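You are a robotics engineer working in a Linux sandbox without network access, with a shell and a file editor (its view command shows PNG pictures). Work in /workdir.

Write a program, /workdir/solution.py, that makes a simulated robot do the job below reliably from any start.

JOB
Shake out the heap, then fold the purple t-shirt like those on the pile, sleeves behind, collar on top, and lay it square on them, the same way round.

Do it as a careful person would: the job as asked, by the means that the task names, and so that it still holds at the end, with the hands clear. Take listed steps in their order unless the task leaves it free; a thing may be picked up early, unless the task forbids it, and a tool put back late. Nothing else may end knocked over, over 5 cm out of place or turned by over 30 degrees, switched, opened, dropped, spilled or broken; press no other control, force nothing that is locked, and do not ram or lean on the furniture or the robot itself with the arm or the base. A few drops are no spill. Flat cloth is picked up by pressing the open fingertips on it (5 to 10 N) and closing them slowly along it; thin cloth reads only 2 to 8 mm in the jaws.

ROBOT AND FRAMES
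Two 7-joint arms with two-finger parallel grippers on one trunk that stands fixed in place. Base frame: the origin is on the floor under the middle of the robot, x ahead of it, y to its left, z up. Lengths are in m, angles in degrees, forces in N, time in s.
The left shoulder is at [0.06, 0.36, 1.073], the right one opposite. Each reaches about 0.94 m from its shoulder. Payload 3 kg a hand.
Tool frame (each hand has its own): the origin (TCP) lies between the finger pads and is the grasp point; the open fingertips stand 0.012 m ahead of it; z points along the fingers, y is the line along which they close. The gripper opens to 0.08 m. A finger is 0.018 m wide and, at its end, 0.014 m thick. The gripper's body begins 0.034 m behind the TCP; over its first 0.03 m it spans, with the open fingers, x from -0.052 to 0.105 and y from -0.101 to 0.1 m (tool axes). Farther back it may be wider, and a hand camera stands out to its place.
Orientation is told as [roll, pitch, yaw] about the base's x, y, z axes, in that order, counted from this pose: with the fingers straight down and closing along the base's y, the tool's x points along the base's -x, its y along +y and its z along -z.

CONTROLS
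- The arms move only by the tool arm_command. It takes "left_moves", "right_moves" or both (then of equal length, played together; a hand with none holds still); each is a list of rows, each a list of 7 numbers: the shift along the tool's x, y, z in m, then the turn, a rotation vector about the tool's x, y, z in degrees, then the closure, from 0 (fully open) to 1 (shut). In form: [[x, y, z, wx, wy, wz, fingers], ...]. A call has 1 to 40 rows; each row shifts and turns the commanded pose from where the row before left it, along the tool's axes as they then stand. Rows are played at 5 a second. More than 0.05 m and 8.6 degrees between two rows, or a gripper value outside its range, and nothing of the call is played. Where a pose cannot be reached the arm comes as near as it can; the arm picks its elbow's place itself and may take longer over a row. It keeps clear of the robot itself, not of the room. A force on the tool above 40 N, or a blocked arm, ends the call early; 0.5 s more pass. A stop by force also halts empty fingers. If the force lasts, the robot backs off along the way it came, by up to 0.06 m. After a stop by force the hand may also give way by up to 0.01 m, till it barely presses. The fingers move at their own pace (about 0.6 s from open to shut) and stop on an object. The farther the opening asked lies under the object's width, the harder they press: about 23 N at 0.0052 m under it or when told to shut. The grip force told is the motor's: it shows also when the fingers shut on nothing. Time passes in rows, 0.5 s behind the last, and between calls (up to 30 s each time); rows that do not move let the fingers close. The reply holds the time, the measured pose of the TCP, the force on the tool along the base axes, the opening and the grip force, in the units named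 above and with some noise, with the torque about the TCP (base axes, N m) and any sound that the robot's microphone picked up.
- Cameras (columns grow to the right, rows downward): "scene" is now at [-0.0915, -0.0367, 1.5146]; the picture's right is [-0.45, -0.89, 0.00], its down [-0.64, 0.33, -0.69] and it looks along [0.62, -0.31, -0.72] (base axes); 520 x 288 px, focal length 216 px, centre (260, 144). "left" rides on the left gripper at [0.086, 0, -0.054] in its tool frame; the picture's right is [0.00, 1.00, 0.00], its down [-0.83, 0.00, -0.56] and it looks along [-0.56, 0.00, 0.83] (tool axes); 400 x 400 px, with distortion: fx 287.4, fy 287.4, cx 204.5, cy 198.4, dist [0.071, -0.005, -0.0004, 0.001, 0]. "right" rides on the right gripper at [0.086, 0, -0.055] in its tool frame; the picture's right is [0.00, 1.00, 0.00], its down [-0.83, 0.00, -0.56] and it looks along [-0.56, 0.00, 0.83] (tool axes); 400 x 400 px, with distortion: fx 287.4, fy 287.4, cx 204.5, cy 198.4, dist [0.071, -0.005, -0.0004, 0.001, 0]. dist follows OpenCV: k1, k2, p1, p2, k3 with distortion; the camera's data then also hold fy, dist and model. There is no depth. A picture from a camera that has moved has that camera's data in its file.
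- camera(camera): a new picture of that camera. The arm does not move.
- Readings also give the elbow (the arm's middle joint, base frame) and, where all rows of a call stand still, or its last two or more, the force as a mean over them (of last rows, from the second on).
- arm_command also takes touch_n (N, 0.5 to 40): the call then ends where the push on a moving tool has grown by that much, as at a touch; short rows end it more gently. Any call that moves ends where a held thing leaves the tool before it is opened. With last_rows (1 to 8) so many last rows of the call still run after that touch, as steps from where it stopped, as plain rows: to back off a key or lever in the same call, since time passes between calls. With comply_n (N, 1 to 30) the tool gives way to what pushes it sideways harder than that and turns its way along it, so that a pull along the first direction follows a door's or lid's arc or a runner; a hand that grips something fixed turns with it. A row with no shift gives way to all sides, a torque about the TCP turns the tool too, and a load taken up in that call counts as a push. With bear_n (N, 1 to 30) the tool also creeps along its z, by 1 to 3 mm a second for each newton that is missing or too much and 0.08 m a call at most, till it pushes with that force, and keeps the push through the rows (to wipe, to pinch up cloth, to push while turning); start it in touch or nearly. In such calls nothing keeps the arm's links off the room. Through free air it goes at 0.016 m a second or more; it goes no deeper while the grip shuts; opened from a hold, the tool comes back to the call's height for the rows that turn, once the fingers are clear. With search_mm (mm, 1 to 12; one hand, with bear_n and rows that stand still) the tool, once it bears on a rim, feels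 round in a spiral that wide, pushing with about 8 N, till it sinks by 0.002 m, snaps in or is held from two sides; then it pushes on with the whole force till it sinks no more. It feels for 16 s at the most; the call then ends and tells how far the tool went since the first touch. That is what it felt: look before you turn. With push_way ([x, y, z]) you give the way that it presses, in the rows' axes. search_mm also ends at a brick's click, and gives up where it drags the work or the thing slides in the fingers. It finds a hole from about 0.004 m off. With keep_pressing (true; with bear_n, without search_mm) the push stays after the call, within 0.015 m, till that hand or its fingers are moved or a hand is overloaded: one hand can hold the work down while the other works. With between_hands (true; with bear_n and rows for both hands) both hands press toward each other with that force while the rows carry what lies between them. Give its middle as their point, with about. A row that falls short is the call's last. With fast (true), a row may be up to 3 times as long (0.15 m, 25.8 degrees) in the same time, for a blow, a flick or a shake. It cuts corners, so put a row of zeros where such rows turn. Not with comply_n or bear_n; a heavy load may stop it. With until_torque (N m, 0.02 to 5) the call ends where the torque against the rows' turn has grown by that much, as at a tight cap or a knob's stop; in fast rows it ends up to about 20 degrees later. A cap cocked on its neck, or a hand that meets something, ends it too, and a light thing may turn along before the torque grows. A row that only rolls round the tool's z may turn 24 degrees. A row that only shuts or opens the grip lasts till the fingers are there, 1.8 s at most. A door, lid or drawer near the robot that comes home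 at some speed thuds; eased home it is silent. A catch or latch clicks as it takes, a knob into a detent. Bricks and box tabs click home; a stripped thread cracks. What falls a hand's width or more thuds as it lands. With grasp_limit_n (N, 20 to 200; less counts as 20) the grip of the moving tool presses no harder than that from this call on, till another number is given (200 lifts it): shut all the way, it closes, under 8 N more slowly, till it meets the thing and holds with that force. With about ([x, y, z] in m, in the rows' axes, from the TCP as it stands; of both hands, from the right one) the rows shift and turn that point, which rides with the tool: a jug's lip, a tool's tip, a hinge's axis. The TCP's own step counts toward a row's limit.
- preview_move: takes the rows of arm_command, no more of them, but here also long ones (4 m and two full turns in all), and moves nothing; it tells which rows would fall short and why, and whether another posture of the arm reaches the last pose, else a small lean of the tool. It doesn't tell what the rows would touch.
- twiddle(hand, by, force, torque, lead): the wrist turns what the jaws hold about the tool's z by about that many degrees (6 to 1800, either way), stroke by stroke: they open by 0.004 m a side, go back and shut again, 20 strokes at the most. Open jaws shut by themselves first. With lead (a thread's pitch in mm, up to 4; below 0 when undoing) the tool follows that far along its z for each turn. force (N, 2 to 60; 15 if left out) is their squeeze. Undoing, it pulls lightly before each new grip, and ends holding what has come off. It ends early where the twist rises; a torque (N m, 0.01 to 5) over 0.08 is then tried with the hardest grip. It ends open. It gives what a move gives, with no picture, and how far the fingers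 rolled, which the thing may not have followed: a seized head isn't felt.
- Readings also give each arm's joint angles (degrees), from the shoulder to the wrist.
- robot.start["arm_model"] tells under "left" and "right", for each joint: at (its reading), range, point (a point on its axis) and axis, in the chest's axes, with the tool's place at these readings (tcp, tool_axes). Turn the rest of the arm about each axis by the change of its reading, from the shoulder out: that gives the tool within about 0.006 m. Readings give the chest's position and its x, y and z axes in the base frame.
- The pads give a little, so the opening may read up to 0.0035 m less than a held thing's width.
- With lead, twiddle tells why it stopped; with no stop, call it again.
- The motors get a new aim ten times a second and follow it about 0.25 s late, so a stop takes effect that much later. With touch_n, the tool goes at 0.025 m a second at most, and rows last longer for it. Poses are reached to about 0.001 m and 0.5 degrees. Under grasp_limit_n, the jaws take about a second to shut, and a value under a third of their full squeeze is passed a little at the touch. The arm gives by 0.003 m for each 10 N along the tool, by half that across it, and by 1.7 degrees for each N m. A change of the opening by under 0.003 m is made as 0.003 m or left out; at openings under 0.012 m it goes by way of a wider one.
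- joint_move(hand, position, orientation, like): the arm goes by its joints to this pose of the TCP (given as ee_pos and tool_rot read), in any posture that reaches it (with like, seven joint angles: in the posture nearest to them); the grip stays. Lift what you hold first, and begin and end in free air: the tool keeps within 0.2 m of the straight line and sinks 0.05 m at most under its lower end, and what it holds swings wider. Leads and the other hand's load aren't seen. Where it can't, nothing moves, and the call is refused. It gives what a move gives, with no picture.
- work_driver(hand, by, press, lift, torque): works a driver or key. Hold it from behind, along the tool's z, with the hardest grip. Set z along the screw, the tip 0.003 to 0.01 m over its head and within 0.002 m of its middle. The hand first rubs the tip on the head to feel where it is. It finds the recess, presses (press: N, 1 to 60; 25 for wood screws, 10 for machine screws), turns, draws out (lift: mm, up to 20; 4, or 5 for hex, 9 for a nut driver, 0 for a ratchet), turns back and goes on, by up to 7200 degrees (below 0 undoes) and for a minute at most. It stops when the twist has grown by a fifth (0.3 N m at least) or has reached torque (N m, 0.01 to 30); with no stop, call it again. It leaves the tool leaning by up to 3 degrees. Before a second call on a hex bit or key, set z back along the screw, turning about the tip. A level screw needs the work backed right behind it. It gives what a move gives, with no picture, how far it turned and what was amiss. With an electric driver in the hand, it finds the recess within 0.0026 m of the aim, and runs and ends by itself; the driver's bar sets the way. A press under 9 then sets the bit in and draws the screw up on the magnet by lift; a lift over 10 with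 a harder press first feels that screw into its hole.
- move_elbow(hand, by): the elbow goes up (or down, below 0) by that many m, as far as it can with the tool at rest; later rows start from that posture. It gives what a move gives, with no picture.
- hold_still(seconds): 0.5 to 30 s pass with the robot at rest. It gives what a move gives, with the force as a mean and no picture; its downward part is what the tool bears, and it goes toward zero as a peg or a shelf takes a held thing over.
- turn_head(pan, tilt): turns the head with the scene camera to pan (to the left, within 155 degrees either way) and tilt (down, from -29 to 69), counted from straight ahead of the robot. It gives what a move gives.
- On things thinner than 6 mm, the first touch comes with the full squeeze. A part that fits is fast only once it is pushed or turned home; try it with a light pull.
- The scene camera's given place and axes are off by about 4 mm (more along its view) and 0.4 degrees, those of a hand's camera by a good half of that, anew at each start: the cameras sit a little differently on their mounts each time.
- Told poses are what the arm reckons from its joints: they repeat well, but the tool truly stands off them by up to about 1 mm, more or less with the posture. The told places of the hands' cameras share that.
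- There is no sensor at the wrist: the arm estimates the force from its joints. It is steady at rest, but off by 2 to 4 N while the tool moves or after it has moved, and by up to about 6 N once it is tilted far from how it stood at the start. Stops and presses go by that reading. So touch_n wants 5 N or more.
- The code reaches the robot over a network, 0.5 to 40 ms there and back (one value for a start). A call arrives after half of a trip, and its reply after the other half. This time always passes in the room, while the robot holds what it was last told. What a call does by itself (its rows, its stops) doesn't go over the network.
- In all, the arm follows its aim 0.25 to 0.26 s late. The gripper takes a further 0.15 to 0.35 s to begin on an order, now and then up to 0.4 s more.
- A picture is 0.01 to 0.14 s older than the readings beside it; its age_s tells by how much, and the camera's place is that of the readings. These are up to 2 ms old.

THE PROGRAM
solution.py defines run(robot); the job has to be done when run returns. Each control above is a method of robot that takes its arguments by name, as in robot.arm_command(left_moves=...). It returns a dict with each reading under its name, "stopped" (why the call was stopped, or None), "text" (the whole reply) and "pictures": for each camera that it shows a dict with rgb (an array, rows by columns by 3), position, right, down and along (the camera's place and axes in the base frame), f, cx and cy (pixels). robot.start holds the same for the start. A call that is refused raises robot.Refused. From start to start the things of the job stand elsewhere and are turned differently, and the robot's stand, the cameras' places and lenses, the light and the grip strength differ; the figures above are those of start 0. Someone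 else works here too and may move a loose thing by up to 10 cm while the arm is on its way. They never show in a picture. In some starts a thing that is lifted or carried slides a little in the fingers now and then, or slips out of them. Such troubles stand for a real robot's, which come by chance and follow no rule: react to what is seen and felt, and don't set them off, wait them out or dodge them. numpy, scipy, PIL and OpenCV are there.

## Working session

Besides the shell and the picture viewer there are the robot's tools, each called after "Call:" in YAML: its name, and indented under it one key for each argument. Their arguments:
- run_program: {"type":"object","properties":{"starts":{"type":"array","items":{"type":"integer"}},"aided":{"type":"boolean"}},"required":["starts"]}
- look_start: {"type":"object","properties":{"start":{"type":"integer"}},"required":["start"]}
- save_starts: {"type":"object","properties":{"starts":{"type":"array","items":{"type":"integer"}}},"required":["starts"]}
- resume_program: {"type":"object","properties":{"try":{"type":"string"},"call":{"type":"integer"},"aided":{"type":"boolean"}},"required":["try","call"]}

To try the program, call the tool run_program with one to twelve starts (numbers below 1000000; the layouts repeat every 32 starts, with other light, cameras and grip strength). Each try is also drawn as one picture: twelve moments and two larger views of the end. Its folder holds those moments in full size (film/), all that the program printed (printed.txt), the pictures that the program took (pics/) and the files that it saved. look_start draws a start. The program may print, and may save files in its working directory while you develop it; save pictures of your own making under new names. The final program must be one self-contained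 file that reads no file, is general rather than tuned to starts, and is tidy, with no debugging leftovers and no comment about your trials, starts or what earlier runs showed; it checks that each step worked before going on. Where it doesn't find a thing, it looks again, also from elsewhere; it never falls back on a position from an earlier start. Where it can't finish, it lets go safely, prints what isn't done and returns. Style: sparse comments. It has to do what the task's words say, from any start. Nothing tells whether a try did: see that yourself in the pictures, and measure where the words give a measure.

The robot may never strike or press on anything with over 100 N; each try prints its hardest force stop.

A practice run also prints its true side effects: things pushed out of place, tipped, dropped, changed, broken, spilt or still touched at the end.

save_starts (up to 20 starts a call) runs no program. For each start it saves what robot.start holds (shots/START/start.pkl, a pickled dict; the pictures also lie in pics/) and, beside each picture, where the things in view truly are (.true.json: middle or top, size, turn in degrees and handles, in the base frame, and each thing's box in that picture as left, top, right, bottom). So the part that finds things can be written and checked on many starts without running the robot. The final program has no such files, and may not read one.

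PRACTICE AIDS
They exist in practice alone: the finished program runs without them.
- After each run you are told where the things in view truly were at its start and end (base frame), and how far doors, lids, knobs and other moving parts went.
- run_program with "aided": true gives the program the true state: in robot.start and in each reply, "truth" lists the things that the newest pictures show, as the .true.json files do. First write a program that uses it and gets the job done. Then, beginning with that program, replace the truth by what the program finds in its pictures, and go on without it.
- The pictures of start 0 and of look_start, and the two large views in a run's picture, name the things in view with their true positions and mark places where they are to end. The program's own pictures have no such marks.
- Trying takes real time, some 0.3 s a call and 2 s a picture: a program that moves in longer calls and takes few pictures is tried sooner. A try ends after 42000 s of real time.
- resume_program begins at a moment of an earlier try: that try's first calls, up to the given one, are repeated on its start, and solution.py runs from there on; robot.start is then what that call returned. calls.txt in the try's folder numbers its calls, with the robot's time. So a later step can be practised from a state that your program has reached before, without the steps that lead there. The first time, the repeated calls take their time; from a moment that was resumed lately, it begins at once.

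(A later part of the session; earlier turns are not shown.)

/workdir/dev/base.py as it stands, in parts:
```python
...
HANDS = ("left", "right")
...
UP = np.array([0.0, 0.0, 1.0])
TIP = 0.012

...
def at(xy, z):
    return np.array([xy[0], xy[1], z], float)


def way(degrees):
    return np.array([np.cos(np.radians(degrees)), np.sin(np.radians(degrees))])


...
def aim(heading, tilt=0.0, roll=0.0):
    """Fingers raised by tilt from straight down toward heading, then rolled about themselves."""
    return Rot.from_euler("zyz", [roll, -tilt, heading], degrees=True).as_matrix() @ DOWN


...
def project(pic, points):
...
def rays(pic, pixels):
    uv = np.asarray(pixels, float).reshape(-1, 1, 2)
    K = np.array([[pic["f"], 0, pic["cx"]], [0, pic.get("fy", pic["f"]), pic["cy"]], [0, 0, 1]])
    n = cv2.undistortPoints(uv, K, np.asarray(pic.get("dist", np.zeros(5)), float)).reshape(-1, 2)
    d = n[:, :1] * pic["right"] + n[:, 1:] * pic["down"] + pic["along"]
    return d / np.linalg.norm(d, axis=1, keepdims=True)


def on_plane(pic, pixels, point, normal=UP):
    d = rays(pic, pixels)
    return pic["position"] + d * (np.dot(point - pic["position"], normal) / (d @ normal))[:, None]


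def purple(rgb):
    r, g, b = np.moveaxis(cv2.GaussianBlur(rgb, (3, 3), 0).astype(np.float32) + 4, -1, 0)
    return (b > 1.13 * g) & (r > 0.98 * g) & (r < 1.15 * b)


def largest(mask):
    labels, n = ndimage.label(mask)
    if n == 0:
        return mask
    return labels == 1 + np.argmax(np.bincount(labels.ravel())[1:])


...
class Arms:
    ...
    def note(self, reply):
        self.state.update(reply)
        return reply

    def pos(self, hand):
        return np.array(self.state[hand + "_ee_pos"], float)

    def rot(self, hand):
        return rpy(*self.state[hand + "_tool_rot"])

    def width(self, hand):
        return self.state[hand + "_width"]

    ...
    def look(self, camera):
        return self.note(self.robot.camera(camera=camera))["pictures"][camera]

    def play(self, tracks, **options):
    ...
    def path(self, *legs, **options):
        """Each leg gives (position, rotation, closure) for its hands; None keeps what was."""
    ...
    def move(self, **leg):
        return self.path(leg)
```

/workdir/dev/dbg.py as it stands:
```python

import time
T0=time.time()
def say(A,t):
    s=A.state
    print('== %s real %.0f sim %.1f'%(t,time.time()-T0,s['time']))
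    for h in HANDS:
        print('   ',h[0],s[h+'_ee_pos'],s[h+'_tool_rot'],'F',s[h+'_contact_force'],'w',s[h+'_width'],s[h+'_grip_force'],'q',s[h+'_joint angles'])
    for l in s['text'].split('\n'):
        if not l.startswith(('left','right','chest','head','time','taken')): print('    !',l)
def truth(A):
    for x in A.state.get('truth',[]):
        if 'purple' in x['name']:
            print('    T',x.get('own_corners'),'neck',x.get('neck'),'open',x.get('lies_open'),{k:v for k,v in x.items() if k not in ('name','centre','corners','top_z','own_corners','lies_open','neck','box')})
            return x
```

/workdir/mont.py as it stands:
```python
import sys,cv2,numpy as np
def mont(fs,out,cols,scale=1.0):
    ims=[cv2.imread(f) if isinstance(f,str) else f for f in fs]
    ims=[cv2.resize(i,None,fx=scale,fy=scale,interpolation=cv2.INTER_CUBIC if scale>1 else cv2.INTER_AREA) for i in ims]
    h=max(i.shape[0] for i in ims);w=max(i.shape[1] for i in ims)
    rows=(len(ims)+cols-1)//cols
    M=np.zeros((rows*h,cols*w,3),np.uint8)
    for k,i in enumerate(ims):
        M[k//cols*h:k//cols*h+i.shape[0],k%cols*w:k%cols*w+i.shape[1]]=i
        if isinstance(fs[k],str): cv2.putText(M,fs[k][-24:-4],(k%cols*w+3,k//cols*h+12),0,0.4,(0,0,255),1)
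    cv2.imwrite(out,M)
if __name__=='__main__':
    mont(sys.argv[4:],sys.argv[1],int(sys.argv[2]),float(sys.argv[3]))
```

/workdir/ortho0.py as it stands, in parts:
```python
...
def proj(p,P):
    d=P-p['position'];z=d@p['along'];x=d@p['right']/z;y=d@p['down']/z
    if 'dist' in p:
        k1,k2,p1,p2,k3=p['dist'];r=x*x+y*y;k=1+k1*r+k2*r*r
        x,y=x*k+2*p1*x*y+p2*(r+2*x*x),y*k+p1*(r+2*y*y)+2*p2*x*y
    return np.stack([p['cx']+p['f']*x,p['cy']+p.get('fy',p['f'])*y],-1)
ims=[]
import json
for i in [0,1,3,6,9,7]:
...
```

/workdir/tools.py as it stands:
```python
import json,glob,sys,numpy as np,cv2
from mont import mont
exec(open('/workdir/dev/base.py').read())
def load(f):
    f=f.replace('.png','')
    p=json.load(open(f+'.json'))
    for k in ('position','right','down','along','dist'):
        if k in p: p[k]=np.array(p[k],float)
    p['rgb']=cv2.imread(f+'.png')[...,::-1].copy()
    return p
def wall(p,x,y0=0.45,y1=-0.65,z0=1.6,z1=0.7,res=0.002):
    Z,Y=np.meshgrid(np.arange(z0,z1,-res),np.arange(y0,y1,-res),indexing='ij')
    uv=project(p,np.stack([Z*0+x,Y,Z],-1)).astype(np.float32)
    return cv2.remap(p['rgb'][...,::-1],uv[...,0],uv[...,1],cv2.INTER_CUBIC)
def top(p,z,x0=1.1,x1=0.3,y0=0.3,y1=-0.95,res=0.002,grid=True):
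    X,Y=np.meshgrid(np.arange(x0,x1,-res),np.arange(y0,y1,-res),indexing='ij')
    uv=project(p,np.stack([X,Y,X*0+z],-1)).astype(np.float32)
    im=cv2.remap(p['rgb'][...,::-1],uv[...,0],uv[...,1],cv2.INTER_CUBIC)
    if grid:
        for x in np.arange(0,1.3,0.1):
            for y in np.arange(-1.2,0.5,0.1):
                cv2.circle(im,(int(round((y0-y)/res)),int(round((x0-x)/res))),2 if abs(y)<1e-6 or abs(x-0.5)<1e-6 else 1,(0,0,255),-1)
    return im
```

View /tmp/m.png

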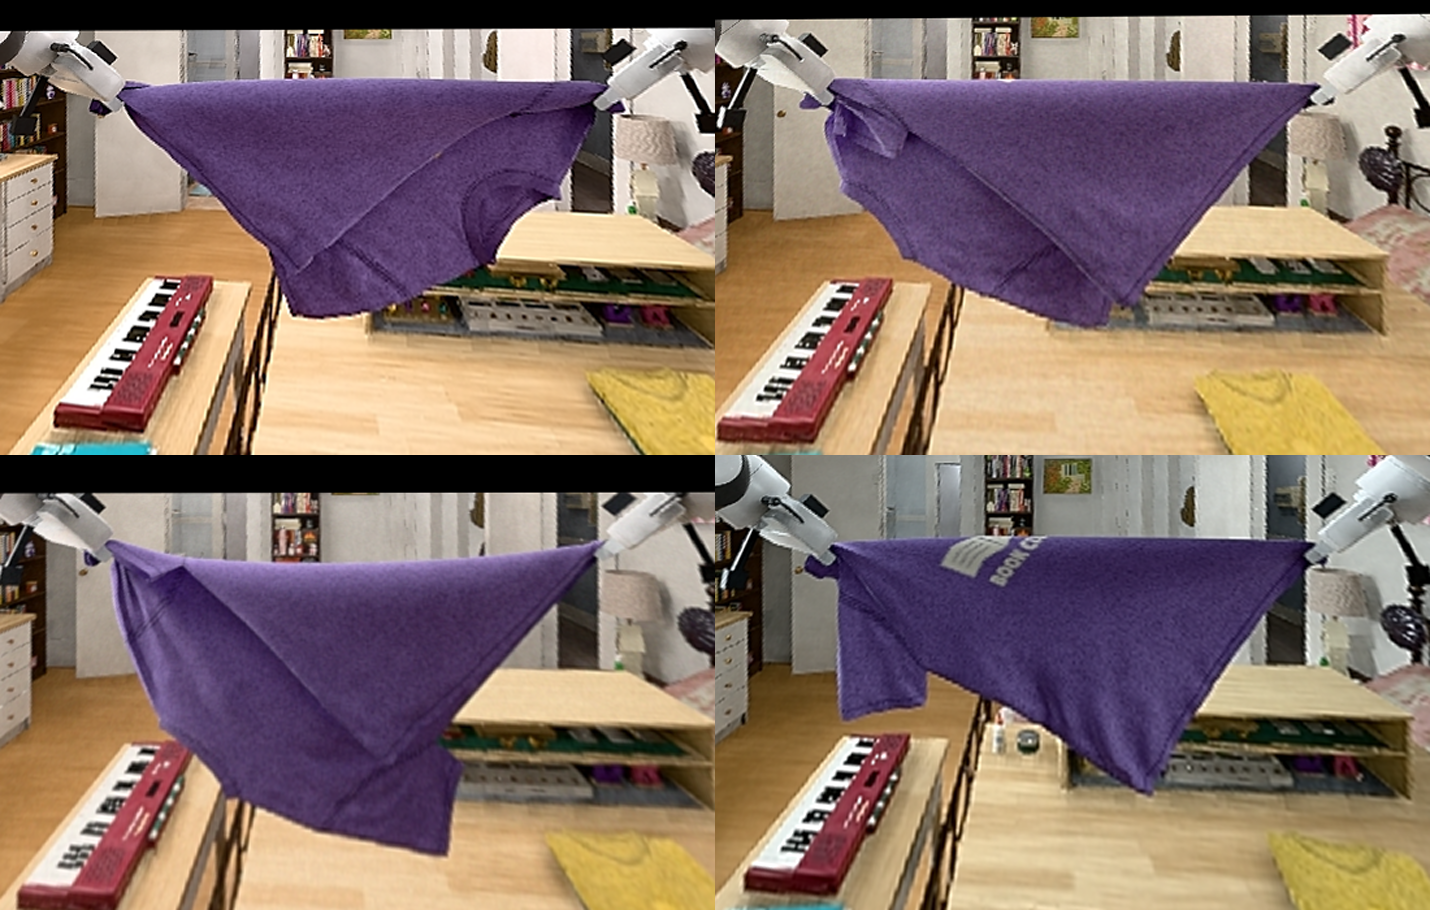

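View /tmp/m2.png

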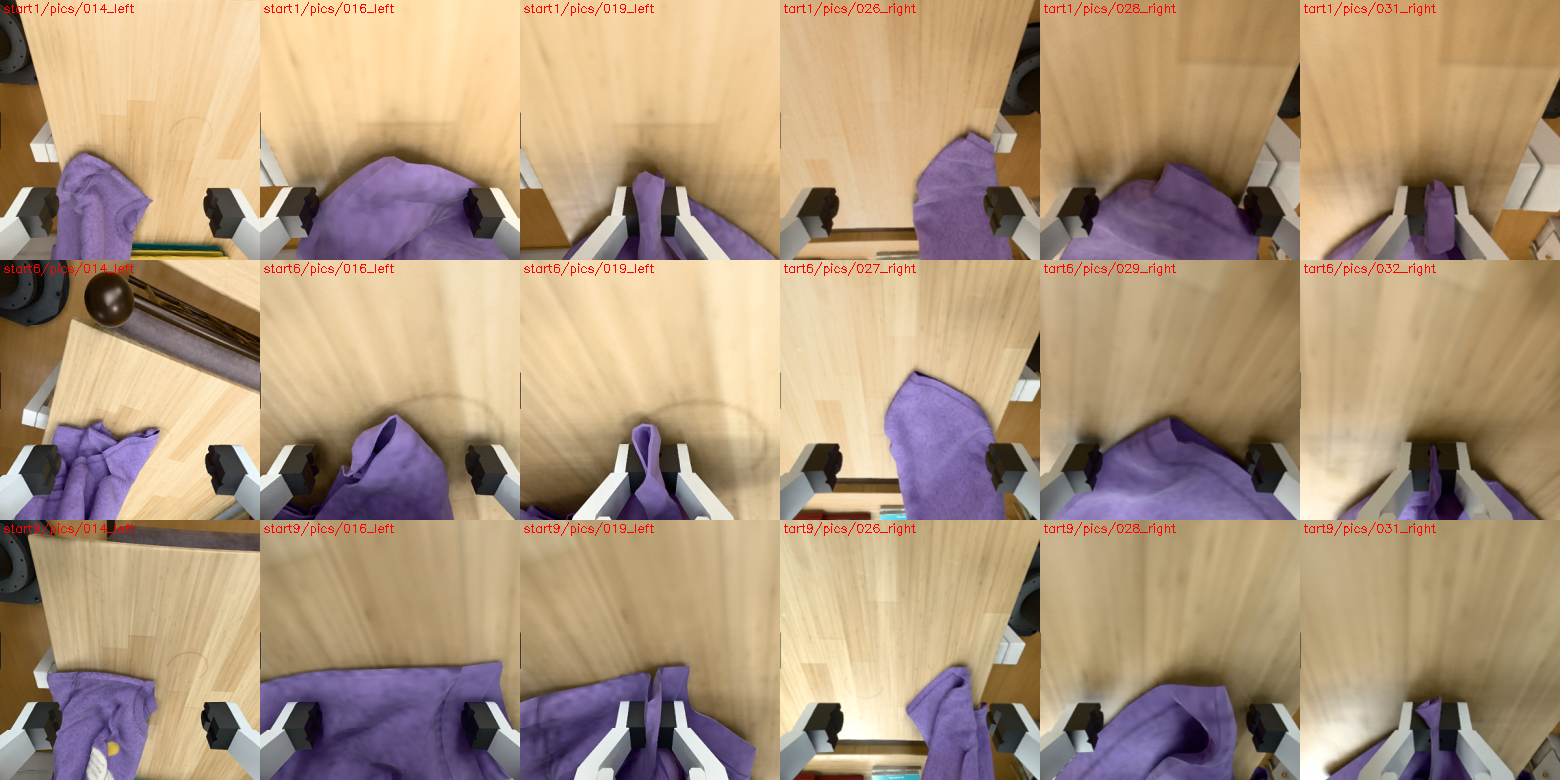

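```bash
cd /workdir; cat > dev/e3.py <<'E'

def pile(A):
    out=None
    for x in A.state.get('truth',[]):
        if 'folded' in x['name']:
            print('    P',x['name'],x['centre'],x['yaw'],x['tilt'],x['foot_top_z'])
            out=out or x
    return out
def g(A,t): print(t,A.state['time'],A.width('left'),A.state['left_grip_force'])
def run(robot):
    A = Arms(robot)
    A.move(left=([0.42,0.3,1.05],aim(-40)),right=([0.68,-0.7,1.2],aim(0,-20)))
    A.look('right');y=pile(A)
    Z=[0.]*6
    def cmd(rows,t,**k):
        A.note(robot.arm_command(left_moves=rows,**k)); g(A,t)
    g(A,'start')
    cmd([Z+[1]],'one row'); cmd([Z+[0]],'open')
    cmd([Z+[1]],'limit 60',grasp_limit_n=60); cmd([Z+[0]],'open')
    cmd([Z+[1]],'limit 20',grasp_limit_n=20); cmd([Z+[0]],'open',grasp_limit_n=200)
    for e in (0.0003,0.001,0.003):
        cmd([[e*(-1)**i,0,0,0,0,0,c] for i,c in enumerate((.15,.3,.45,.6,.75,1,1,1))],'ramp %g'%e); cmd([Z+[0]],'open')
    cmd([[0,0,0,0,0,1.0*(-1)**i,c] for i,c in enumerate((.15,.3,.45,.6,.75,1,1,1))],'ramp turn'); cmd([Z+[0]],'open')
    cmd([Z+[c] for i,c in enumerate((.25,.5,.75,1))],'ramp still'); cmd([Z+[0.5]],'half open');cmd([Z+[0]],'open')
    c=np.array(y['centre']); hd=y['yaw']+90; zt=c[2]-0.03
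    lat=way(hd+90)
    p=c[:2]-way(hd)*0.08
    A.move(right=(at(p,zt+0.08),aim(hd)))
    A.path(dict(right=(at(p,zt+0.03),),speed=0.02,ease=0),touch_n=6); say(A,'top')
    A.look('right');pile(A)
    p=c[:2]-lat*0.18
    A.path(dict(right=(A.pos('right')+UP*0.06,)),dict(right=(at(p,zt+0.1),aim(hd-90,15))),dict(right=(at(p,zt+0.022),),speed=0.1)); say(A,'side')
    A.path(dict(right=(at(p+lat*0.09,zt+0.022),),speed=0.05,ease=0)); say(A,'pushed')
    A.look('right');pile(A)
    A.path(dict(right=(at(p,zt+0.1),)),dict(right=([0.68,-0.7,1.2],aim(0,-20))))
    A.look('right');y=pile(A)
    r=robot.preview_move(right_moves=[[-0.5,0,0,0,0,0,0]]); print(r)
E
cat dev/base.py dev/dbg.py dev/e3.py > solution.py
```

```text
(no output)
```

Call:
run_program:
  starts: [9]
  aided: true

```text
start 9: the program ran to its end; ended at 45 s after 28 calls; force stops 0; side effects: tee pile was pushed out of place; picture: runs/006_start9/film.png
truly, at the start (base frame, m): purple t-shirt middle [0.664, -0.279, 0.779], its own corners (two of the hem, then the upper outer ends) [[0.604, -0.15, 0.74], [0.677, -0.267, 0.74], [0.549, -0.268, 0.741], [0.674, -0.175, 0.739]], the middle of its top edge [0.752, -0.388, 0.747], 13% lying open; folded yellow t-shirt middle [0.684, -0.68, 0.768], turned -104.0 degrees; folded teal t-shirt middle [0.686, -0.688, 0.747], turned -107.0 degrees
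truly, at the end (base frame, m): purple t-shirt middle [0.664, -0.279, 0.779], its own corners (two of the hem, then the upper outer ends) [[0.604, -0.15, 0.74], [0.677, -0.267, 0.74], [0.549, -0.268, 0.741], [0.674, -0.175, 0.739]], the middle of its top edge [0.752, -0.388, 0.747], 13% lying open; folded yellow t-shirt middle [0.693, -0.614, 0.768], turned -101.0 degrees; folded teal t-shirt middle [0.694, -0.626, 0.747], turned -104.0 degrees; paperback book middle [0.654, 0.433, 0.73], turned -87.0 degrees; paperback book middle [0.656, 0.429, 0.719], turned -91.0 degrees
7, -16.9]
    ! stopped in row 11 (right hand): the force on the tool changed by as much as was asked; the commanded pose now lies on the row's line, as far along as the tool got
    P folded yellow t-shirt [0.684, -0.68, 0.766] -104.0 0 [0.757, 0.776]
    P folded teal t-shirt [0.686, -0.688, 0.747] -107.0 0 [0.735, 0.76]
== side real 28 sim 40.1
    l [0.4272, 0.265, 1.0563] [-0.1, -0.3, -35.8] F [0.6, -1.1, 0.7] w 0.0799 0.0 q [26.1, -29.6, -11.0, 149.8, -6.1, 59.2, -16.2]
    r [0.6408, -0.8549, 0.7604] [-0.2, -14.7, -103.8] F [-0.2, 0.5, 0.4] w 0.0799 0.1 q [-19.8, 64.9, -26.3, 71.5, 14.2, 42.6, 62.9]
== pushed real 32 sim 42.7
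    l [0.4272, 0.2649, 1.0563] [-0.1, -0.2, -35.8] F [0.6, -1.5, 0.6] w 0.0799 0.0 q [26.1, -29.6, -11.0, 149.8, -6.1, 59.2, -16.2]
    r [0.6624, -0.7674, 0.7591] [0.0, -14.8, -103.9] F [-0.9, -1.5, 1.0] w 0.0799 0.1 q [-10.1, 59.5, -27.1, 82.9, 13.9, 38.7, 69.1]
    P folded teal t-shirt [0.694, -0.626, 0.747] -104.0 0 [0.735, 0.76]
    P folded yellow t-shirt [0.693, -0.614, 0.768] -101.0 0 [0.758, 0.777]
    P folded yellow t-shirt [0.693, -0.614, 0.768] -101.0 0 [0.758, 0.777]
    P folded teal t-shirt [0.694, -0.626, 0.747] -104.0 0 [0.735, 0.76]
{'stopped': None, 'text': 'right hand would fall short: row 1 (row 1: the arm is stretched; short by 0.499 m and 0.0 degrees; no clear posture reaches the last pose from here)', 'right hand would fall short': 'row 1 (row 1: the arm is stretched; short by 0.499 m and 0.0 degrees; no clear posture reaches the last pose from here)', 'truth': [{'name': 'purple t-shirt', 'centre': [0.664, -0.279, 0.779], 'corners': [[0.755, -0.202, 0.746], [0.6, -0.149, 0.751], [0.579, -0.353, 0.792], [0.758, -0.383, 0.74]], 'top_z': 0.879, 'own_corners': [[0.604, -0.15, 0.74], [0.677, -0.267, 0.74], [0.549, -0.268, 0.741], [0.674, -0.175, 0.739]], 'lies_open': 0.13, 'neck': [0.752, -0.388, 0.747]}, {'name': 'folded yellow t-shirt', 'centre': [0.693, -0.614, 0.768], 'size': [0.286, 0.372, 0.02], 'yaw': -101.0, 'tilt': 0, 'foot_top_z': [0.758, 0.777]}, {'name': 'folded teal t-shirt', 'centre': [0.694, -0.626, 0.747], 'size': [0.286, 0.372, 0.02], 'yaw': -104.0, 'tilt': 0, 'foot_top_z': [0.735, 0.76]}, {'name': 'paperback book', 'centre': [0.654, 0.433, 0.73], 'size': [0.23, 0.15, 0.01], 'yaw': -87.0, 'tilt': 0, 'foot_top_z': [0.725, 0.735]}, {'name': 'paperback book', 'centre': [0.656, 0.429, 0.719], 'size': [0.24, 0.156, 0.012], 'yaw': -91.0, 'tilt':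 0, 'foot_top_z': [0.713, 0.725]}], 'pictures': {}}
```

```bash
cd /workdir; d=$(ls -d runs/* | tail -1); cut -c1-250 $d/printed.txt | head -24; python3 mont.py /tmp/m.png 4 1 $(ls $d/pics/*.png | tail -n +4)
```

```text
    P folded yellow t-shirt [0.684, -0.68, 0.768] -104.0 0 [0.758, 0.777]
    P folded teal t-shirt [0.686, -0.688, 0.747] -107.0 0 [0.735, 0.76]
start 2.1 0.0799 0.0
one row 3.5 0.0 25.7
open 5.0 0.0799 0.1
limit 60 6.5 0.0 25.4
open 7.8 0.0799 0.1
limit 20 11.1 0.0 24.5
open 12.4 0.0795 0.0
ramp 0.0003 15.9 0.0 22.2
open 17.4 0.0797 0.1
ramp 0.001 19.5 0.0 25.7
open 21.1 0.0799 0.2
ramp 0.003 23.2 0.0 25.9
open 24.5 0.0797 0.1
ramp turn 26.6 0.0 24.6
open 27.9 0.0799 0.1
ramp still 30.2 0.0 25.5
half open 31.5 0.04 0.2
open 32.6 0.0799 0.0
stopped stopped in row 11 (right hand): the force on the tool changed by as much as was asked; the commanded pose now lies on the row's line, as far along as the tool got
== top real 25 sim 37.2
    l [0.4272, 0.265, 1.0563] [-0.1, -0.3, -35.8] F [0.2, -1.4, 0.8] w 0.0799 0.1 q [26.1, -29.6, -11.0, 149.8, -6.2, 59.2, -16.2]
    r [0.6063, -0.6597, 0.7879] [0.0, -0.1, -14.2] F [0.1, 0.6, 3.4] w 0.0799 0.1 q [-25.6, 37.6, -3.2, 109.7, 3.6, 32.7, -16.9]
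```

View /tmp/m.png

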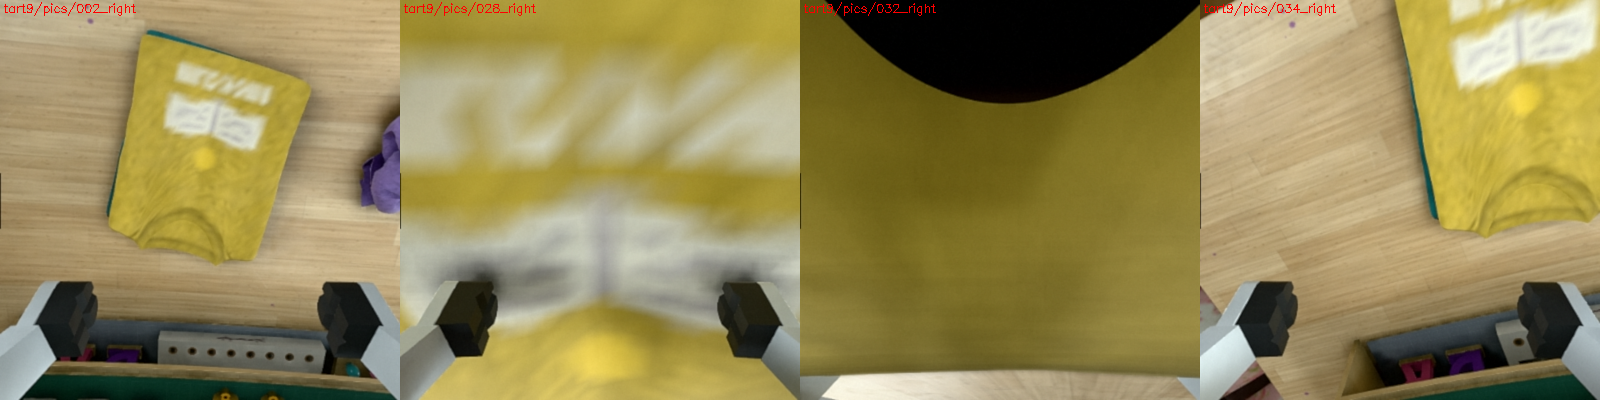

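```bash
cd /workdir; cat > dev/e4.py <<'E'

def run(robot):
    print('wall',time.time())
    A = Arms(robot)
    A.move(left=([0.45,0.04,1.2],aim(0,-15)),right=([0.55,-0.62,1.2],aim(0,-15)))
    A.look('left');A.look('right')
    import json
    json.dump(A.state.get('truth'),open('truth.json','w'))
    A.move(left=([0.30,0.62,1.25],aim(30,30)),right=([0.25,-0.72,1.3],aim(-45,30)))
    A.note(robot.turn_head(pan=-12,tilt=38))
    A.look('scene')
    print('wall',time.time())
E
cat dev/base.py dev/dbg.py dev/e4.py > solution.py
```

```text
(no output)
```

Call:
run_program:
  starts: [0,1,2,3,4,5,6,7,8,9,10,11]
  aided: true

```text
start 0: the program ran to its end; ended at 6 s after 6 calls; force stops 0; side effects: none; picture: runs/007_start0/film.png
truly, at the start (base frame, m): purple t-shirt middle [0.658, -0.323, 0.787], its own corners (two of the hem, then the upper outer ends) [[0.717, -0.422, 0.746], [0.702, -0.36, 0.745], [0.769, -0.252, 0.755], [0.734, -0.335, 0.745]], the middle of its top edge [0.642, -0.247, 0.767], 13% lying open
truly, at the end (base frame, m): purple t-shirt middle [0.658, -0.323, 0.787], its own corners (two of the hem, then the upper outer ends) [[0.717, -0.422, 0.746], [0.702, -0.36, 0.745], [0.769, -0.252, 0.755], [0.734, -0.335, 0.745]], the middle of its top edge [0.642, -0.247, 0.767], 13% lying open
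wall 1799019505.4828045
wall 1799019511.4062536

start 1: the program ran to its end; ended at 5 s after 6 calls; force stops 0; side effects: none; picture: runs/007_start1/film.png
truly, at the start (base frame, m): purple t-shirt middle [0.673, -0.25, 0.784], its own corners (two of the hem, then the upper outer ends) [[0.539, -0.204, 0.744], [0.674, -0.232, 0.744], [0.586, -0.325, 0.745], [0.605, -0.171, 0.743]], the middle of its top edge [0.812, -0.262, 0.751], 13% lying open; folded yellow t-shirt middle [0.715, -0.555, 0.772], turned -89.0 degrees; folded teal t-shirt middle [0.72, -0.561, 0.752], turned -92.0 degrees
truly, at the end (base frame, m): purple t-shirt middle [0.673, -0.25, 0.784], its own corners (two of the hem, then the upper outer ends) [[0.539, -0.204, 0.744], [0.674, -0.232, 0.744], [0.586, -0.325, 0.745], [0.605, -0.171, 0.743]], the middle of its top edge [0.812, -0.262, 0.751], 13% lying open
wall 1799019522.7292554
wall 1799019527.6242867

start 2: the program ran to its end; ended at 6 s after 6 calls; force stops 0; side effects: none; picture: runs/007_start2/film.png
truly, at the start (base frame, m): purple t-shirt middle [0.673, -0.313, 0.793], its own corners (two of the hem, then the upper outer ends) [[0.789, -0.321, 0.751], [0.729, -0.298, 0.751], [0.678, -0.182, 0.76], [0.727, -0.258, 0.751]], the middle of its top edge [0.602, -0.284, 0.773], 13% lying open; folded yellow t-shirt middle [0.682, -0.672, 0.779], turned -81.0 degrees; folded teal t-shirt middle [0.686, -0.673, 0.759], turned -84.0 degrees
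truly, at the end (base frame, m): purple t-shirt middle [0.673, -0.313, 0.793], its own corners (two of the hem, then the upper outer ends) [[0.789, -0.321, 0.751], [0.729, -0.298, 0.751], [0.678, -0.182, 0.76], [0.727, -0.258, 0.751]], the middle of its top edge [0.602, -0.284, 0.773], 13% lying open
wall 1799019521.4292457
wall 1799019526.7223098

start 3: the program ran to its end; ended at 6 s after 6 calls; force stops 0; side effects: none; picture: runs/007_start3/film.png
truly, at the start (base frame, m): purple t-shirt middle [0.638, -0.305, 0.797], its own corners (two of the hem, then the upper outer ends) [[0.702, -0.402, 0.756], [0.684, -0.34, 0.756], [0.745, -0.229, 0.765], [0.715, -0.314, 0.756]], the middle of its top edge [0.619, -0.231, 0.778], 13% lying open
truly, at the end (base frame, m): purple t-shirt middle [0.638, -0.305, 0.797], its own corners (two of the hem, then the upper outer ends) [[0.702, -0.402, 0.756], [0.684, -0.34, 0.756], [0.745, -0.229, 0.765], [0.715, -0.314, 0.756]], the middle of its top edge [0.619, -0.231, 0.778], 13% lying open
wall 1799019520.6530454
wall 1799019525.7323425

start 4: the program ran to its end; ended at 5 s after 6 calls; force stops 0; side effects: none; picture: runs/007_start4/film.png
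truly, at the start (base frame, m): purple t-shirt middle [0.689, -0.244, 0.783], its own corners (two of the hem, then the upper outer ends) [[0.548, -0.233, 0.744], [0.686, -0.227, 0.743], [0.623, -0.339, 0.745], [0.604, -0.184, 0.743]], the middle of its top edge [0.827, -0.222, 0.751], 13% lying open
truly, at the end (base frame, m): purple t-shirt middle [0.689, -0.244, 0.783], its own corners (two of the hem, then the upper outer ends) [[0.548, -0.233, 0.744], [0.686, -0.227, 0.743], [0.623, -0.339, 0.745], [0.604, -0.184, 0.743]], the middle of its top edge [0.827, -0.222, 0.751], 13% lying open
wall 1799019522.994209
wall 1799019527.6667843

start 5: the program ran to its end; ended at 6 s after 6 calls; force stops 0; side effects: none; picture: runs/007_start5/film.png
truly, at the start (base frame, m): purple t-shirt middle [0.66, -0.269, 0.793], its own corners (two of the hem, then the upper outer ends) [[0.519, -0.258, 0.753], [0.657, -0.251, 0.753], [0.594, -0.363, 0.754], [0.575, -0.209, 0.753]], the middle of its top edge [0.798, -0.246, 0.761], 13% lying open; folded yellow t-shirt middle [0.746, -0.645, 0.781], turned -93.0 degrees; folded teal t-shirt middle [0.751, -0.655, 0.761], turned -96.0 degrees
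truly, at the end (base frame, m): purple t-shirt middle [0.66, -0.269, 0.793], its own corners (two of the hem, then the upper outer ends) [[0.519, -0.258, 0.753], [0.657, -0.251, 0.753], [0.594, -0.363, 0.754], [0.575, -0.209, 0.753]], the middle of its top edge [0.798, -0.246, 0.761], 13% lying open
wall 1799019505.8888686
wall 1799019511.200523

start 6: the program ran to its end; ended at 5 s after 6 calls; force stops 0; side effects: none; picture: runs/007_start6/film.png
truly, at the start (base frame, m): purple t-shirt middle [0.635, -0.282, 0.781], its own corners (two of the hem, then the upper outer ends) [[0.762, -0.218, 0.741], [0.647, -0.295, 0.741], [0.643, -0.167, 0.742], [0.74, -0.289, 0.741]], the middle of its top edge [0.529, -0.373, 0.749], 13% lying open
truly, at the end (base frame, m): purple t-shirt middle [0.635, -0.282, 0.781], its own corners (two of the hem, then the upper outer ends) [[0.762, -0.218, 0.741], [0.647, -0.295, 0.741], [0.643, -0.167, 0.742], [0.74, -0.289, 0.741]], the middle of its top edge [0.529, -0.373, 0.749], 13% lying open
wall 1799019505.2406855
wall 1799019510.440196

start 7: the program ran to its end; ended at 6 s after 6 calls; force stops 0; side effects: none; picture: runs/007_start7/film.png
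truly, at the start (base frame, m): purple t-shirt middle [0.656, -0.231, 0.778], its own corners (two of the hem, then the upper outer ends) [[0.641, -0.346, 0.737], [0.668, -0.287, 0.737], [0.787, -0.244, 0.746], [0.708, -0.288, 0.737]], the middle of its top edge [0.689, -0.162, 0.759], 13% lying open
truly, at the end (base frame, m): purple t-shirt middle [0.656, -0.231, 0.778], its own corners (two of the hem, then the upper outer ends) [[0.641, -0.346, 0.737], [0.668, -0.287, 0.737], [0.787, -0.244, 0.746], [0.708, -0.288, 0.737]], the middle of its top edge [0.689, -0.162, 0.759], 13% lying open
wall 1799019522.015283
wall 1799019527.1265008

start 8: the program ran to its end; ended at 5 s after 6 calls; force stops 0; side effects: none; picture: runs/007_start8/film.png
truly, at the start (base frame, m): purple t-shirt middle [0.667, -0.241, 0.793], its own corners (two of the hem, then the upper outer ends) [[0.799, -0.295, 0.754], [0.665, -0.259, 0.754], [0.758, -0.171, 0.755], [0.73, -0.324, 0.753]], the middle of its top edge [0.529, -0.221, 0.761], 13% lying open
truly, at the end (base frame, m): purple t-shirt middle [0.667, -0.241, 0.793], its own corners (two of the hem, then the upper outer ends) [[0.799, -0.295, 0.754], [0.665, -0.259, 0.754], [0.758, -0.171, 0.755], [0.73, -0.324, 0.753]], the middle of its top edge [0.529, -0.221, 0.761], 13% lying open
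wall 1799019506.899811
wall 1799019512.0663166

start 9: the program ran to its end; ended at 4 s after 6 calls; force stops 0; side effects: none; picture: runs/007_start9/film.png
truly, at the start (base frame, m): purple t-shirt middle [0.664, -0.279, 0.779], its own corners (two of the hem, then the upper outer ends) [[0.604, -0.15, 0.74], [0.677, -0.267, 0.74], [0.549, -0.268, 0.741], [0.674, -0.175, 0.739]], the middle of its top edge [0.752, -0.388, 0.747], 13% lying open; folded yellow t-shirt middle [0.684, -0.68, 0.768], turned -104.0 degrees; folded teal t-shirt middle [0.686, -0.688, 0.747], turned -107.0 degrees
truly, at the end (base frame, m): purple t-shirt middle [0.664, -0.279, 0.779], its own corners (two of the hem, then the upper outer ends) [[0.604, -0.15, 0.74], [0.677, -0.267, 0.74], [0.549, -0.268, 0.741], [0.674, -0.175, 0.739]], the middle of its top edge [0.752, -0.388, 0.747], 13% lying open
wall 1799019505.959923
wall 1799019510.3692725

start 10: the program ran to its end; ended at 5 s after 6 calls; force stops 0; side effects: none; picture: runs/007_start10/film.png
truly, at the start (base frame, m): purple t-shirt middle [0.676, -0.282, 0.788], its own corners (two of the hem, then the upper outer ends) [[0.781, -0.187, 0.749], [0.691, -0.291, 0.748], [0.652, -0.169, 0.75], [0.778, -0.261, 0.748]], the middle of its top edge [0.597, -0.397, 0.756], 13% lying open
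truly, at the end (base frame, m): purple t-shirt middle [0.676, -0.282, 0.788], its own corners (two of the hem, then the upper outer ends) [[0.781, -0.187, 0.749], [0.691, -0.291, 0.748], [0.652, -0.169, 0.75], [0.778, -0.261, 0.748]], the middle of its top edge [0.597, -0.397, 0.756], 13% lying open
wall 1799019523.0371861
wall 1799019527.4746492

start 11: the program ran to its end; ended at 5 s after 6 calls; force stops 0; side effects: none; picture: runs/007_start11/film.png
truly, at the start (base frame, m): purple t-shirt middle [0.687, -0.242, 0.789], its own corners (two of the hem, then the upper outer ends) [[0.793, -0.194, 0.748], [0.729, -0.202, 0.748], [0.629, -0.124, 0.757], [0.709, -0.167, 0.747]], the middle of its top edge [0.611, -0.249, 0.77], 13% lying open
truly, at the end (base frame, m): purple t-shirt middle [0.687, -0.242, 0.789], its own corners (two of the hem, then the upper outer ends) [[0.793, -0.194, 0.748], [0.729, -0.202, 0.748], [0.629, -0.124, 0.757], [0.709, -0.167, 0.747]], the middle of its top edge [0.611, -0.249, 0.77], 13% lying open
wall 1799019505.0050774
wall 1799019510.1300368
```

```bash
cd /workdir; ls runs/007_start0 runs/007_start0/pics; python3 mont.py /tmp/m.png 6 0.65 runs/007_start{0,1,2,3,4,5}/pics/002_left.png runs/007_start{0,1,2,3,4,5}/pics/003_right.png;  python3 mont.py /tmp/m2.png 3 1 runs/007_start{0,1,4}/pics/00[4-9]_scene.png
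```

```text
runs/007_start0:
calls.txt
film
film.png
pics
printed.txt
solution.py
truth.json

runs/007_start0/pics:
000_left.json
000_left.png
000_right.json
000_right.png
000_scene.json
000_scene.png
002_left.json
002_left.png
003_right.json
003_right.png
007_scene.json
007_scene.png
```

View /tmp/m.png

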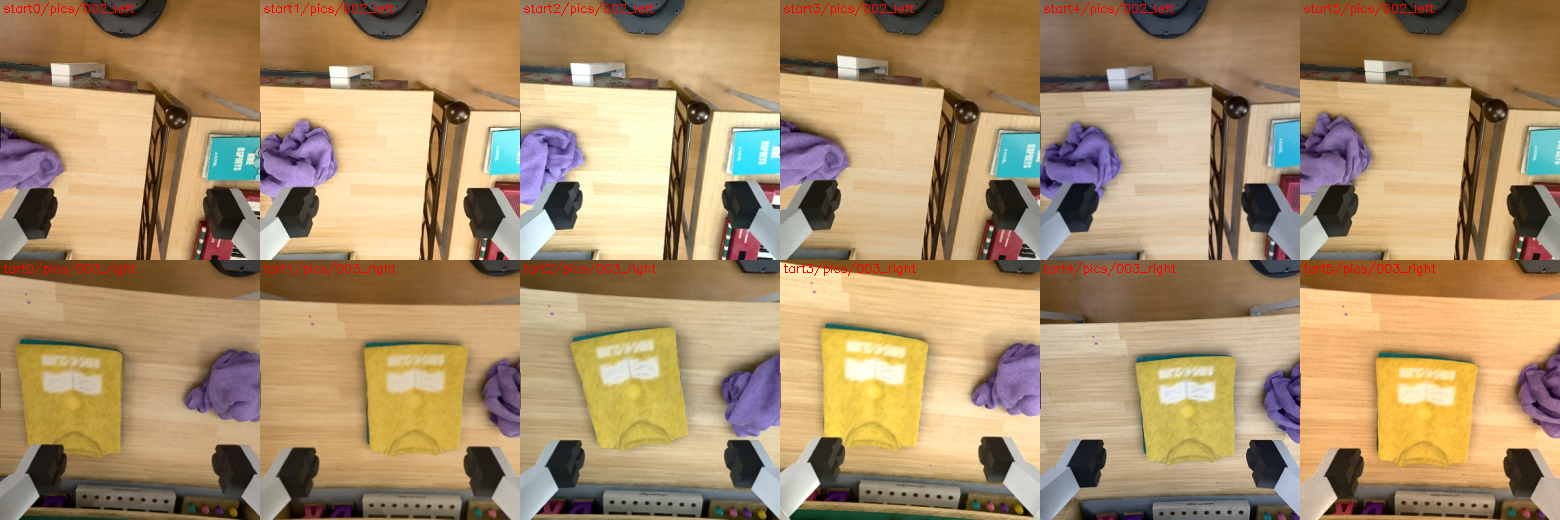

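View /tmp/m2.png

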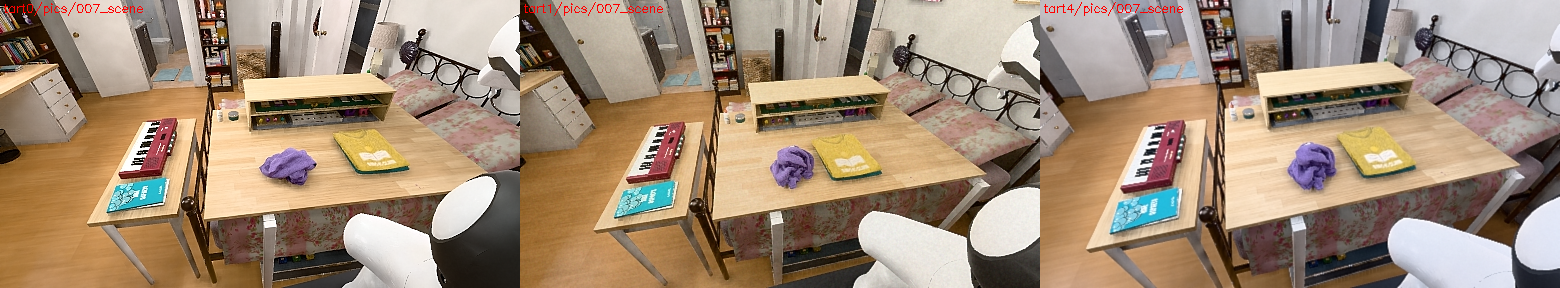

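```bash
cd /workdir; cat > dev/vis.py <<'E'


class Sheet:
    """A picture redrawn on a plane: cell (row, column) lies at origin + (row * rows + column * columns) * CELL."""

    def __init__(self, pic, origin, rows, columns, size):
        self.origin, self.axes = np.asarray(origin, float), np.array([rows, columns], float)
        cells = np.moveaxis(np.indices([int(s / CELL) for s in size]), 0, -1)
        self.uv = project(pic, self.place(cells)).astype(np.float32)
        self.rgb = self.draw(pic["rgb"])
        self.seen = self.draw(clear_view(pic).astype(np.uint8) * 255) > 250

    def draw(self, image):
        return cv2.remap(image, self.uv[..., 0], self.uv[..., 1], cv2.INTER_LINEAR)

    def place(self, cells):
        return self.origin + np.asarray(cells) * CELL @ self.axes

    def cell(self, points):
        points = np.asarray(points, float)
        n = points.shape[-1]
        return (points - self.origin[:n]) @ self.axes[:, :n].T / CELL

    def points(self, mask):
        return self.place(np.argwhere(mask))

    def outline(self, mask):
        contours = cv2.findContours(mask.astype(np.uint8), cv2.RETR_EXTERNAL, cv2.CHAIN_APPROX_NONE)[0]
        return self.place(max(contours, key=len)[:, 0, ::-1])

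    def sample(self, image, points):
        return ndimage.map_coordinates(image.astype(np.float32), np.moveaxis(self.cell(points), -1, 0), order=1, mode="nearest")


def clear_view(pic):
    seen = np.ones(pic["rgb"].shape[:2], np.uint8)
    seen[:3], seen[-3:], seen[:, :3], seen[:, -3:] = 0, 0, 0, 0
    for corners in pic.get("fingers", ()):
        cv2.fillConvexPoly(seen, cv2.convexHull(project(pic, corners).astype(np.int32)), 0)
    return seen > 0


def finger_corners(p, R, width):
    shape = np.array([(x, y, z) for x in (-0.012, 0.012) for z, ys in ((0.015, (-0.003, 0.017)), (-0.036, (0.003, 0.04)))
                      for y in ys]) + [0, width / 2, 0]
    return [p + (shape * [1, s, 1]) @ R.T for s in (1, -1)]


def from_above(pic, z):
    return Sheet(pic, [1.15, 0.45, z], [-1, 0, 0], [0, -1, 0], (0.9, 1.6))


def fit_box(points):
    """Middle, heading of the long side (away from the robot) and (length, width) of the tightest rectangle."""
    middle, size, angle = cv2.minAreaRect((np.asarray(points)[:, :2] * 1000).astype(np.float32))
    if size[0] < size[1]:
        size, angle = size[::-1], angle + 90
    return np.array(middle) / 1000, (angle + 90) % 180 - 90, np.array(size) / 1000


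def find_table(pic, z):
    """Front left corner of the table and the heading of its left edge."""
    sheet = from_above(pic, z)
    tone = cv2.GaussianBlur(np.log(sheet.rgb.astype(np.float32) + 20), (0, 0), 1.5)
    step = np.hypot(*np.gradient(tone, axis=(0, 1))).max(-1)
    plain = ndimage.binary_erosion(sheet.seen & (step < 0.022), iterations=8)
    labels, count = ndimage.label(plain)
    ahead = sheet.place(np.moveaxis(np.indices(plain.shape), 0, -1))
    inner = labels[plain & (ahead[..., 0] > 0.52) & (ahead[..., 1] < 0.1) & ~purple(sheet.rgb)]
    if len(inner) < 1000:
        return None
    top = ndimage.binary_dilation(labels == np.argmax(np.bincount(inner)), iterations=11)
    rim = sheet.outline(top)[:, :2]
    rim = rim[sheet.sample(ndimage.binary_erosion(sheet.seen, iterations=5), rim) > 0.5]
    best = None
    for heading in np.arange(-15, 15.1, 0.25):
        votes, corner = [], np.zeros(2)
        for outward in (way(heading + 180), way(heading + 90)):
            s = rim @ outward
            counts, edges = np.histogram(s, np.arange(np.median(s), s.max() + 0.01, CELL))
            counts = ndimage.gaussian_filter1d(counts.astype(float), 1.0, mode="constant")
            votes.append(counts.max())
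            corner += outward * (edges[np.argmax(counts)] + CELL / 2)
        if best is None or sum(votes) > sum(best[0]):
            best = votes, corner, heading
    return best[1:] if min(best[0]) > 12 else None


def find_pile(pic, z):
    """Middle, heading and (length, width) of the pile's top shirt."""
    sheet = from_above(pic, z)
    r, g, b = np.moveaxis(np.log(cv2.GaussianBlur(sheet.rgb, (0, 0), 1.0).astype(np.float32) + 8), -1, 0)
    yellow = g - b
    wood = np.percentile(yellow[sheet.seen & ~purple(sheet.rgb)], 35)
    mask = sheet.seen & (yellow > wood + 0.36) & (r - g < 0.5 * yellow) & (r > g - 0.1) & (g > np.median(g[sheet.seen]) - 0.4)
    mask = largest(ndimage.binary_opening(ndimage.binary_fill_holes(mask), iterations=3))
    if mask.sum() * CELL ** 2 < 0.04:
        return None
    return fit_box(sheet.outline(mask))
E
sed -i 's/^TIP = 0.012/TIP = 0.012\nCELL = 0.002/' dev/base.py
python3 - <<'E'
import re
s=open('/workdir/dev/base.py').read()
s=s.replace('''        return self.note(self.robot.camera(camera=camera))["pictures"][camera]
''','''        pic = dict(self.note(self.robot.camera(camera=camera))["pictures"][camera])
        if camera in HANDS:
            pic["fingers"] = finger_corners(self.pos(camera), self.rot(camera), self.width(camera))
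        return pic
''')
open('/workdir/dev/base.py','w').write(s)
s=open('/workdir/tools.py').read()
s=s.replace("def load(f):","exec(open('/workdir/dev/vis.py').read())\ndef load(f,w=0.08):").replace("    return p\n","""    if 'dist' in p:
        y=p['right'];z=-0.5632*p['down']+0.8264*p['along'];x=np.cross(y,z);R=np.column_stack([x,y,z])
        p['tcp']=p['position']-R@[0.086,0,-0.054]
        p['fingers']=finger_corners(p['tcp'],R,w)
    return p
""",1)
open('/workdir/tools.py','w').write(s)
E
python3 -c "
from tools import *
import time
ims=[]
for s in range(12):
    t=json.load(open(f'shots/{s}/pics/000_scene.true.json'))['things']
    zt=min(c[2] for c in t[0]['own_corners'])
    l=load(f'runs/007_start{s}/pics/002_left');r=load(f'runs/007_start{s}/pics/003_right')
    t0=time.time();c,h=find_table(l,zt);t1=time.time();m,ph,sz=find_pile(r,zt+0.034);t2=time.time()
    nl=m-way(ph)*sz[0]/2+way(ph+90)*sz[1]/2; fl=nl+way(ph)*sz[0]
    T=np.array([way(h),way(h+90)])
    print(s,c.round(3),h,'pile',m.round(3),round(ph,1),sz.round(3),[(x['centre'],x['yaw']) for x in t if 'yellow' in x['name']],'nl,fl in table',(T@(nl-c)).round(2),(T@(fl-c)).round(2),'heap',(T@(t[0]['centre'][:2]-c)).round(3),'Lreach',np.linalg.norm(nl-[.06,.36]).round(2),round(t1-t0,2),round(t2-t1,2))
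    if s<4:
        a=from_above(l,zt);b=from_above(r,zt+.034)
        im=np.where(a.seen[...,None],a.rgb,b.rgb*b.seen[...,None])[...,::-1].copy()
        for d in (way(h),way(h-90)): cv2.line(im,a.cell(c)[::-1].astype(int),a.cell(c+d)[::-1].astype(int),(0,0,255),1)
        ims.append(im)
mont(ims,'/tmp/m.png',2,1)
def tri(a,pa,b,pb):
    d1=rays(a,[pa])[0];d2=rays(b,[pb])[0]
    t=np.linalg.lstsq(np.column_stack([d1,-d2]),b['position']-a['position'],rcond=None)[0]
    return a['position']+d1*t[0],b['position']+d2*t[1]
print('ball',tri(load('runs/007_start0/pics/002_left'),(177/.65,117/.65),load('runs/007_start0/pics/007_scene'),(188,204)))
p=load('runs/007_start0/pics/007_scene');f=on_plane(p,[(249,131)],UP*.744)[0];print('shelf',f,on_plane(p,[(245,98)],f,np.array([1.,0,0])))
"
```

```text
0 [0.469 0.1  ] -4.75 pile [ 0.709 -0.791] -4.3 [0.347 0.279] [] nl,fl in table [ 0.14 -0.73] [ 0.49 -0.73] heap [ 0.223 -0.406] Lreach 1.11 0.08 0.04
1 [0.459 0.153] -1.75 pile [ 0.708 -0.556] 1.2 [0.346 0.273] [([0.715, -0.555, 0.772], -89.0)] nl,fl in table [ 0.09 -0.57] [ 0.44 -0.56] heap [ 0.226 -0.397] Lreach 0.91 0.08 0.04
2 [0.457 0.102] -2.5 pile [ 0.674 -0.674] 9.3 [0.344 0.274] [([0.682, -0.672, 0.779], -81.0)] nl,fl in table [ 0.05 -0.67] [ 0.39 -0.6 ] heap [ 0.234 -0.405] Lreach 1.02 0.07 0.03
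3 [0.451 0.124] -5.25 pile [ 0.672 -0.73 ] -5.5 [0.342 0.271] [] nl,fl in table [ 0.13 -0.69] [ 0.47 -0.69] heap [ 0.225 -0.41 ] Lreach 1.04 0.07 0.04
4 [0.449 0.146] 2.0 pile [ 0.735 -0.574] 4.3 [0.341 0.271] [] nl,fl in table [ 0.09 -0.6 ] [ 0.43 -0.59] heap [ 0.226 -0.398] Lreach 0.95 0.07 0.03
5 [0.449 0.142] -2.5 pile [ 0.739 -0.644] -2.7 [0.345 0.276] [([0.746, -0.645, 0.781], -93.0)] nl,fl in table [ 0.15 -0.63] [ 0.5  -0.64] heap [ 0.229 -0.401] Lreach 1.0 0.07 0.03
6 [0.432 0.124] -2.75 pile [ 0.702 -0.688] -4.1 [0.346 0.275] [] nl,fl in table [ 0.14 -0.66] [ 0.49 -0.66] heap [ 0.222 -0.396] Lreach 1.02 0.07 0.04
7 [0.724 0.177] 2.75 pile [ 0.778 -0.657] 0.0 [0.348 0.278] [] nl,fl in table [-0.15 -0.69] [ 0.19 -0.7 ] heap [-0.087 -0.404] Lreach 1.03 0.06 0.03
8 [0.427 0.145] 2.0 pile [ 0.779 -0.637] 13.9 [0.345 0.275] [] nl,fl in table [ 0.13 -0.69] [ 0.46 -0.62] heap [ 0.226 -0.394] Lreach 1.04 0.07 0.04
9 [0.768 0.111] -3.25 pile [ 0.676 -0.681] -13.4 [0.347 0.277] [([0.684, -0.68, 0.768], -104.0)] nl,fl in table [-0.19 -0.63] [ 0.15 -0.69] heap [-0.082 -0.395] Lreach 0.99 0.07 0.03
10 [0.457 0.119] -1.75 pile [ 0.719 -0.666] 3.0 [0.348 0.277] [] nl,fl in table [ 0.1  -0.65] [ 0.45 -0.63] heap [ 0.231 -0.395] Lreach 1.02 0.07 0.04
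11 [0.452 0.162] -0.25 pile [ 0.799 -0.659] 6.8 [0.342 0.275] [] nl,fl in table [ 0.16 -0.7 ] [ 0.5  -0.66] heap [ 0.237 -0.403] Lreach 1.06 0.07 0.03
ball (array([0.52111276, 0.15964441, 0.78274453]), array([0.52109429, 0.15831646, 0.78241479]))
shelf [ 1.04650685 -0.18479586  0.744     ] [[ 1.04650685 -0.16901417  0.97413637]]
```

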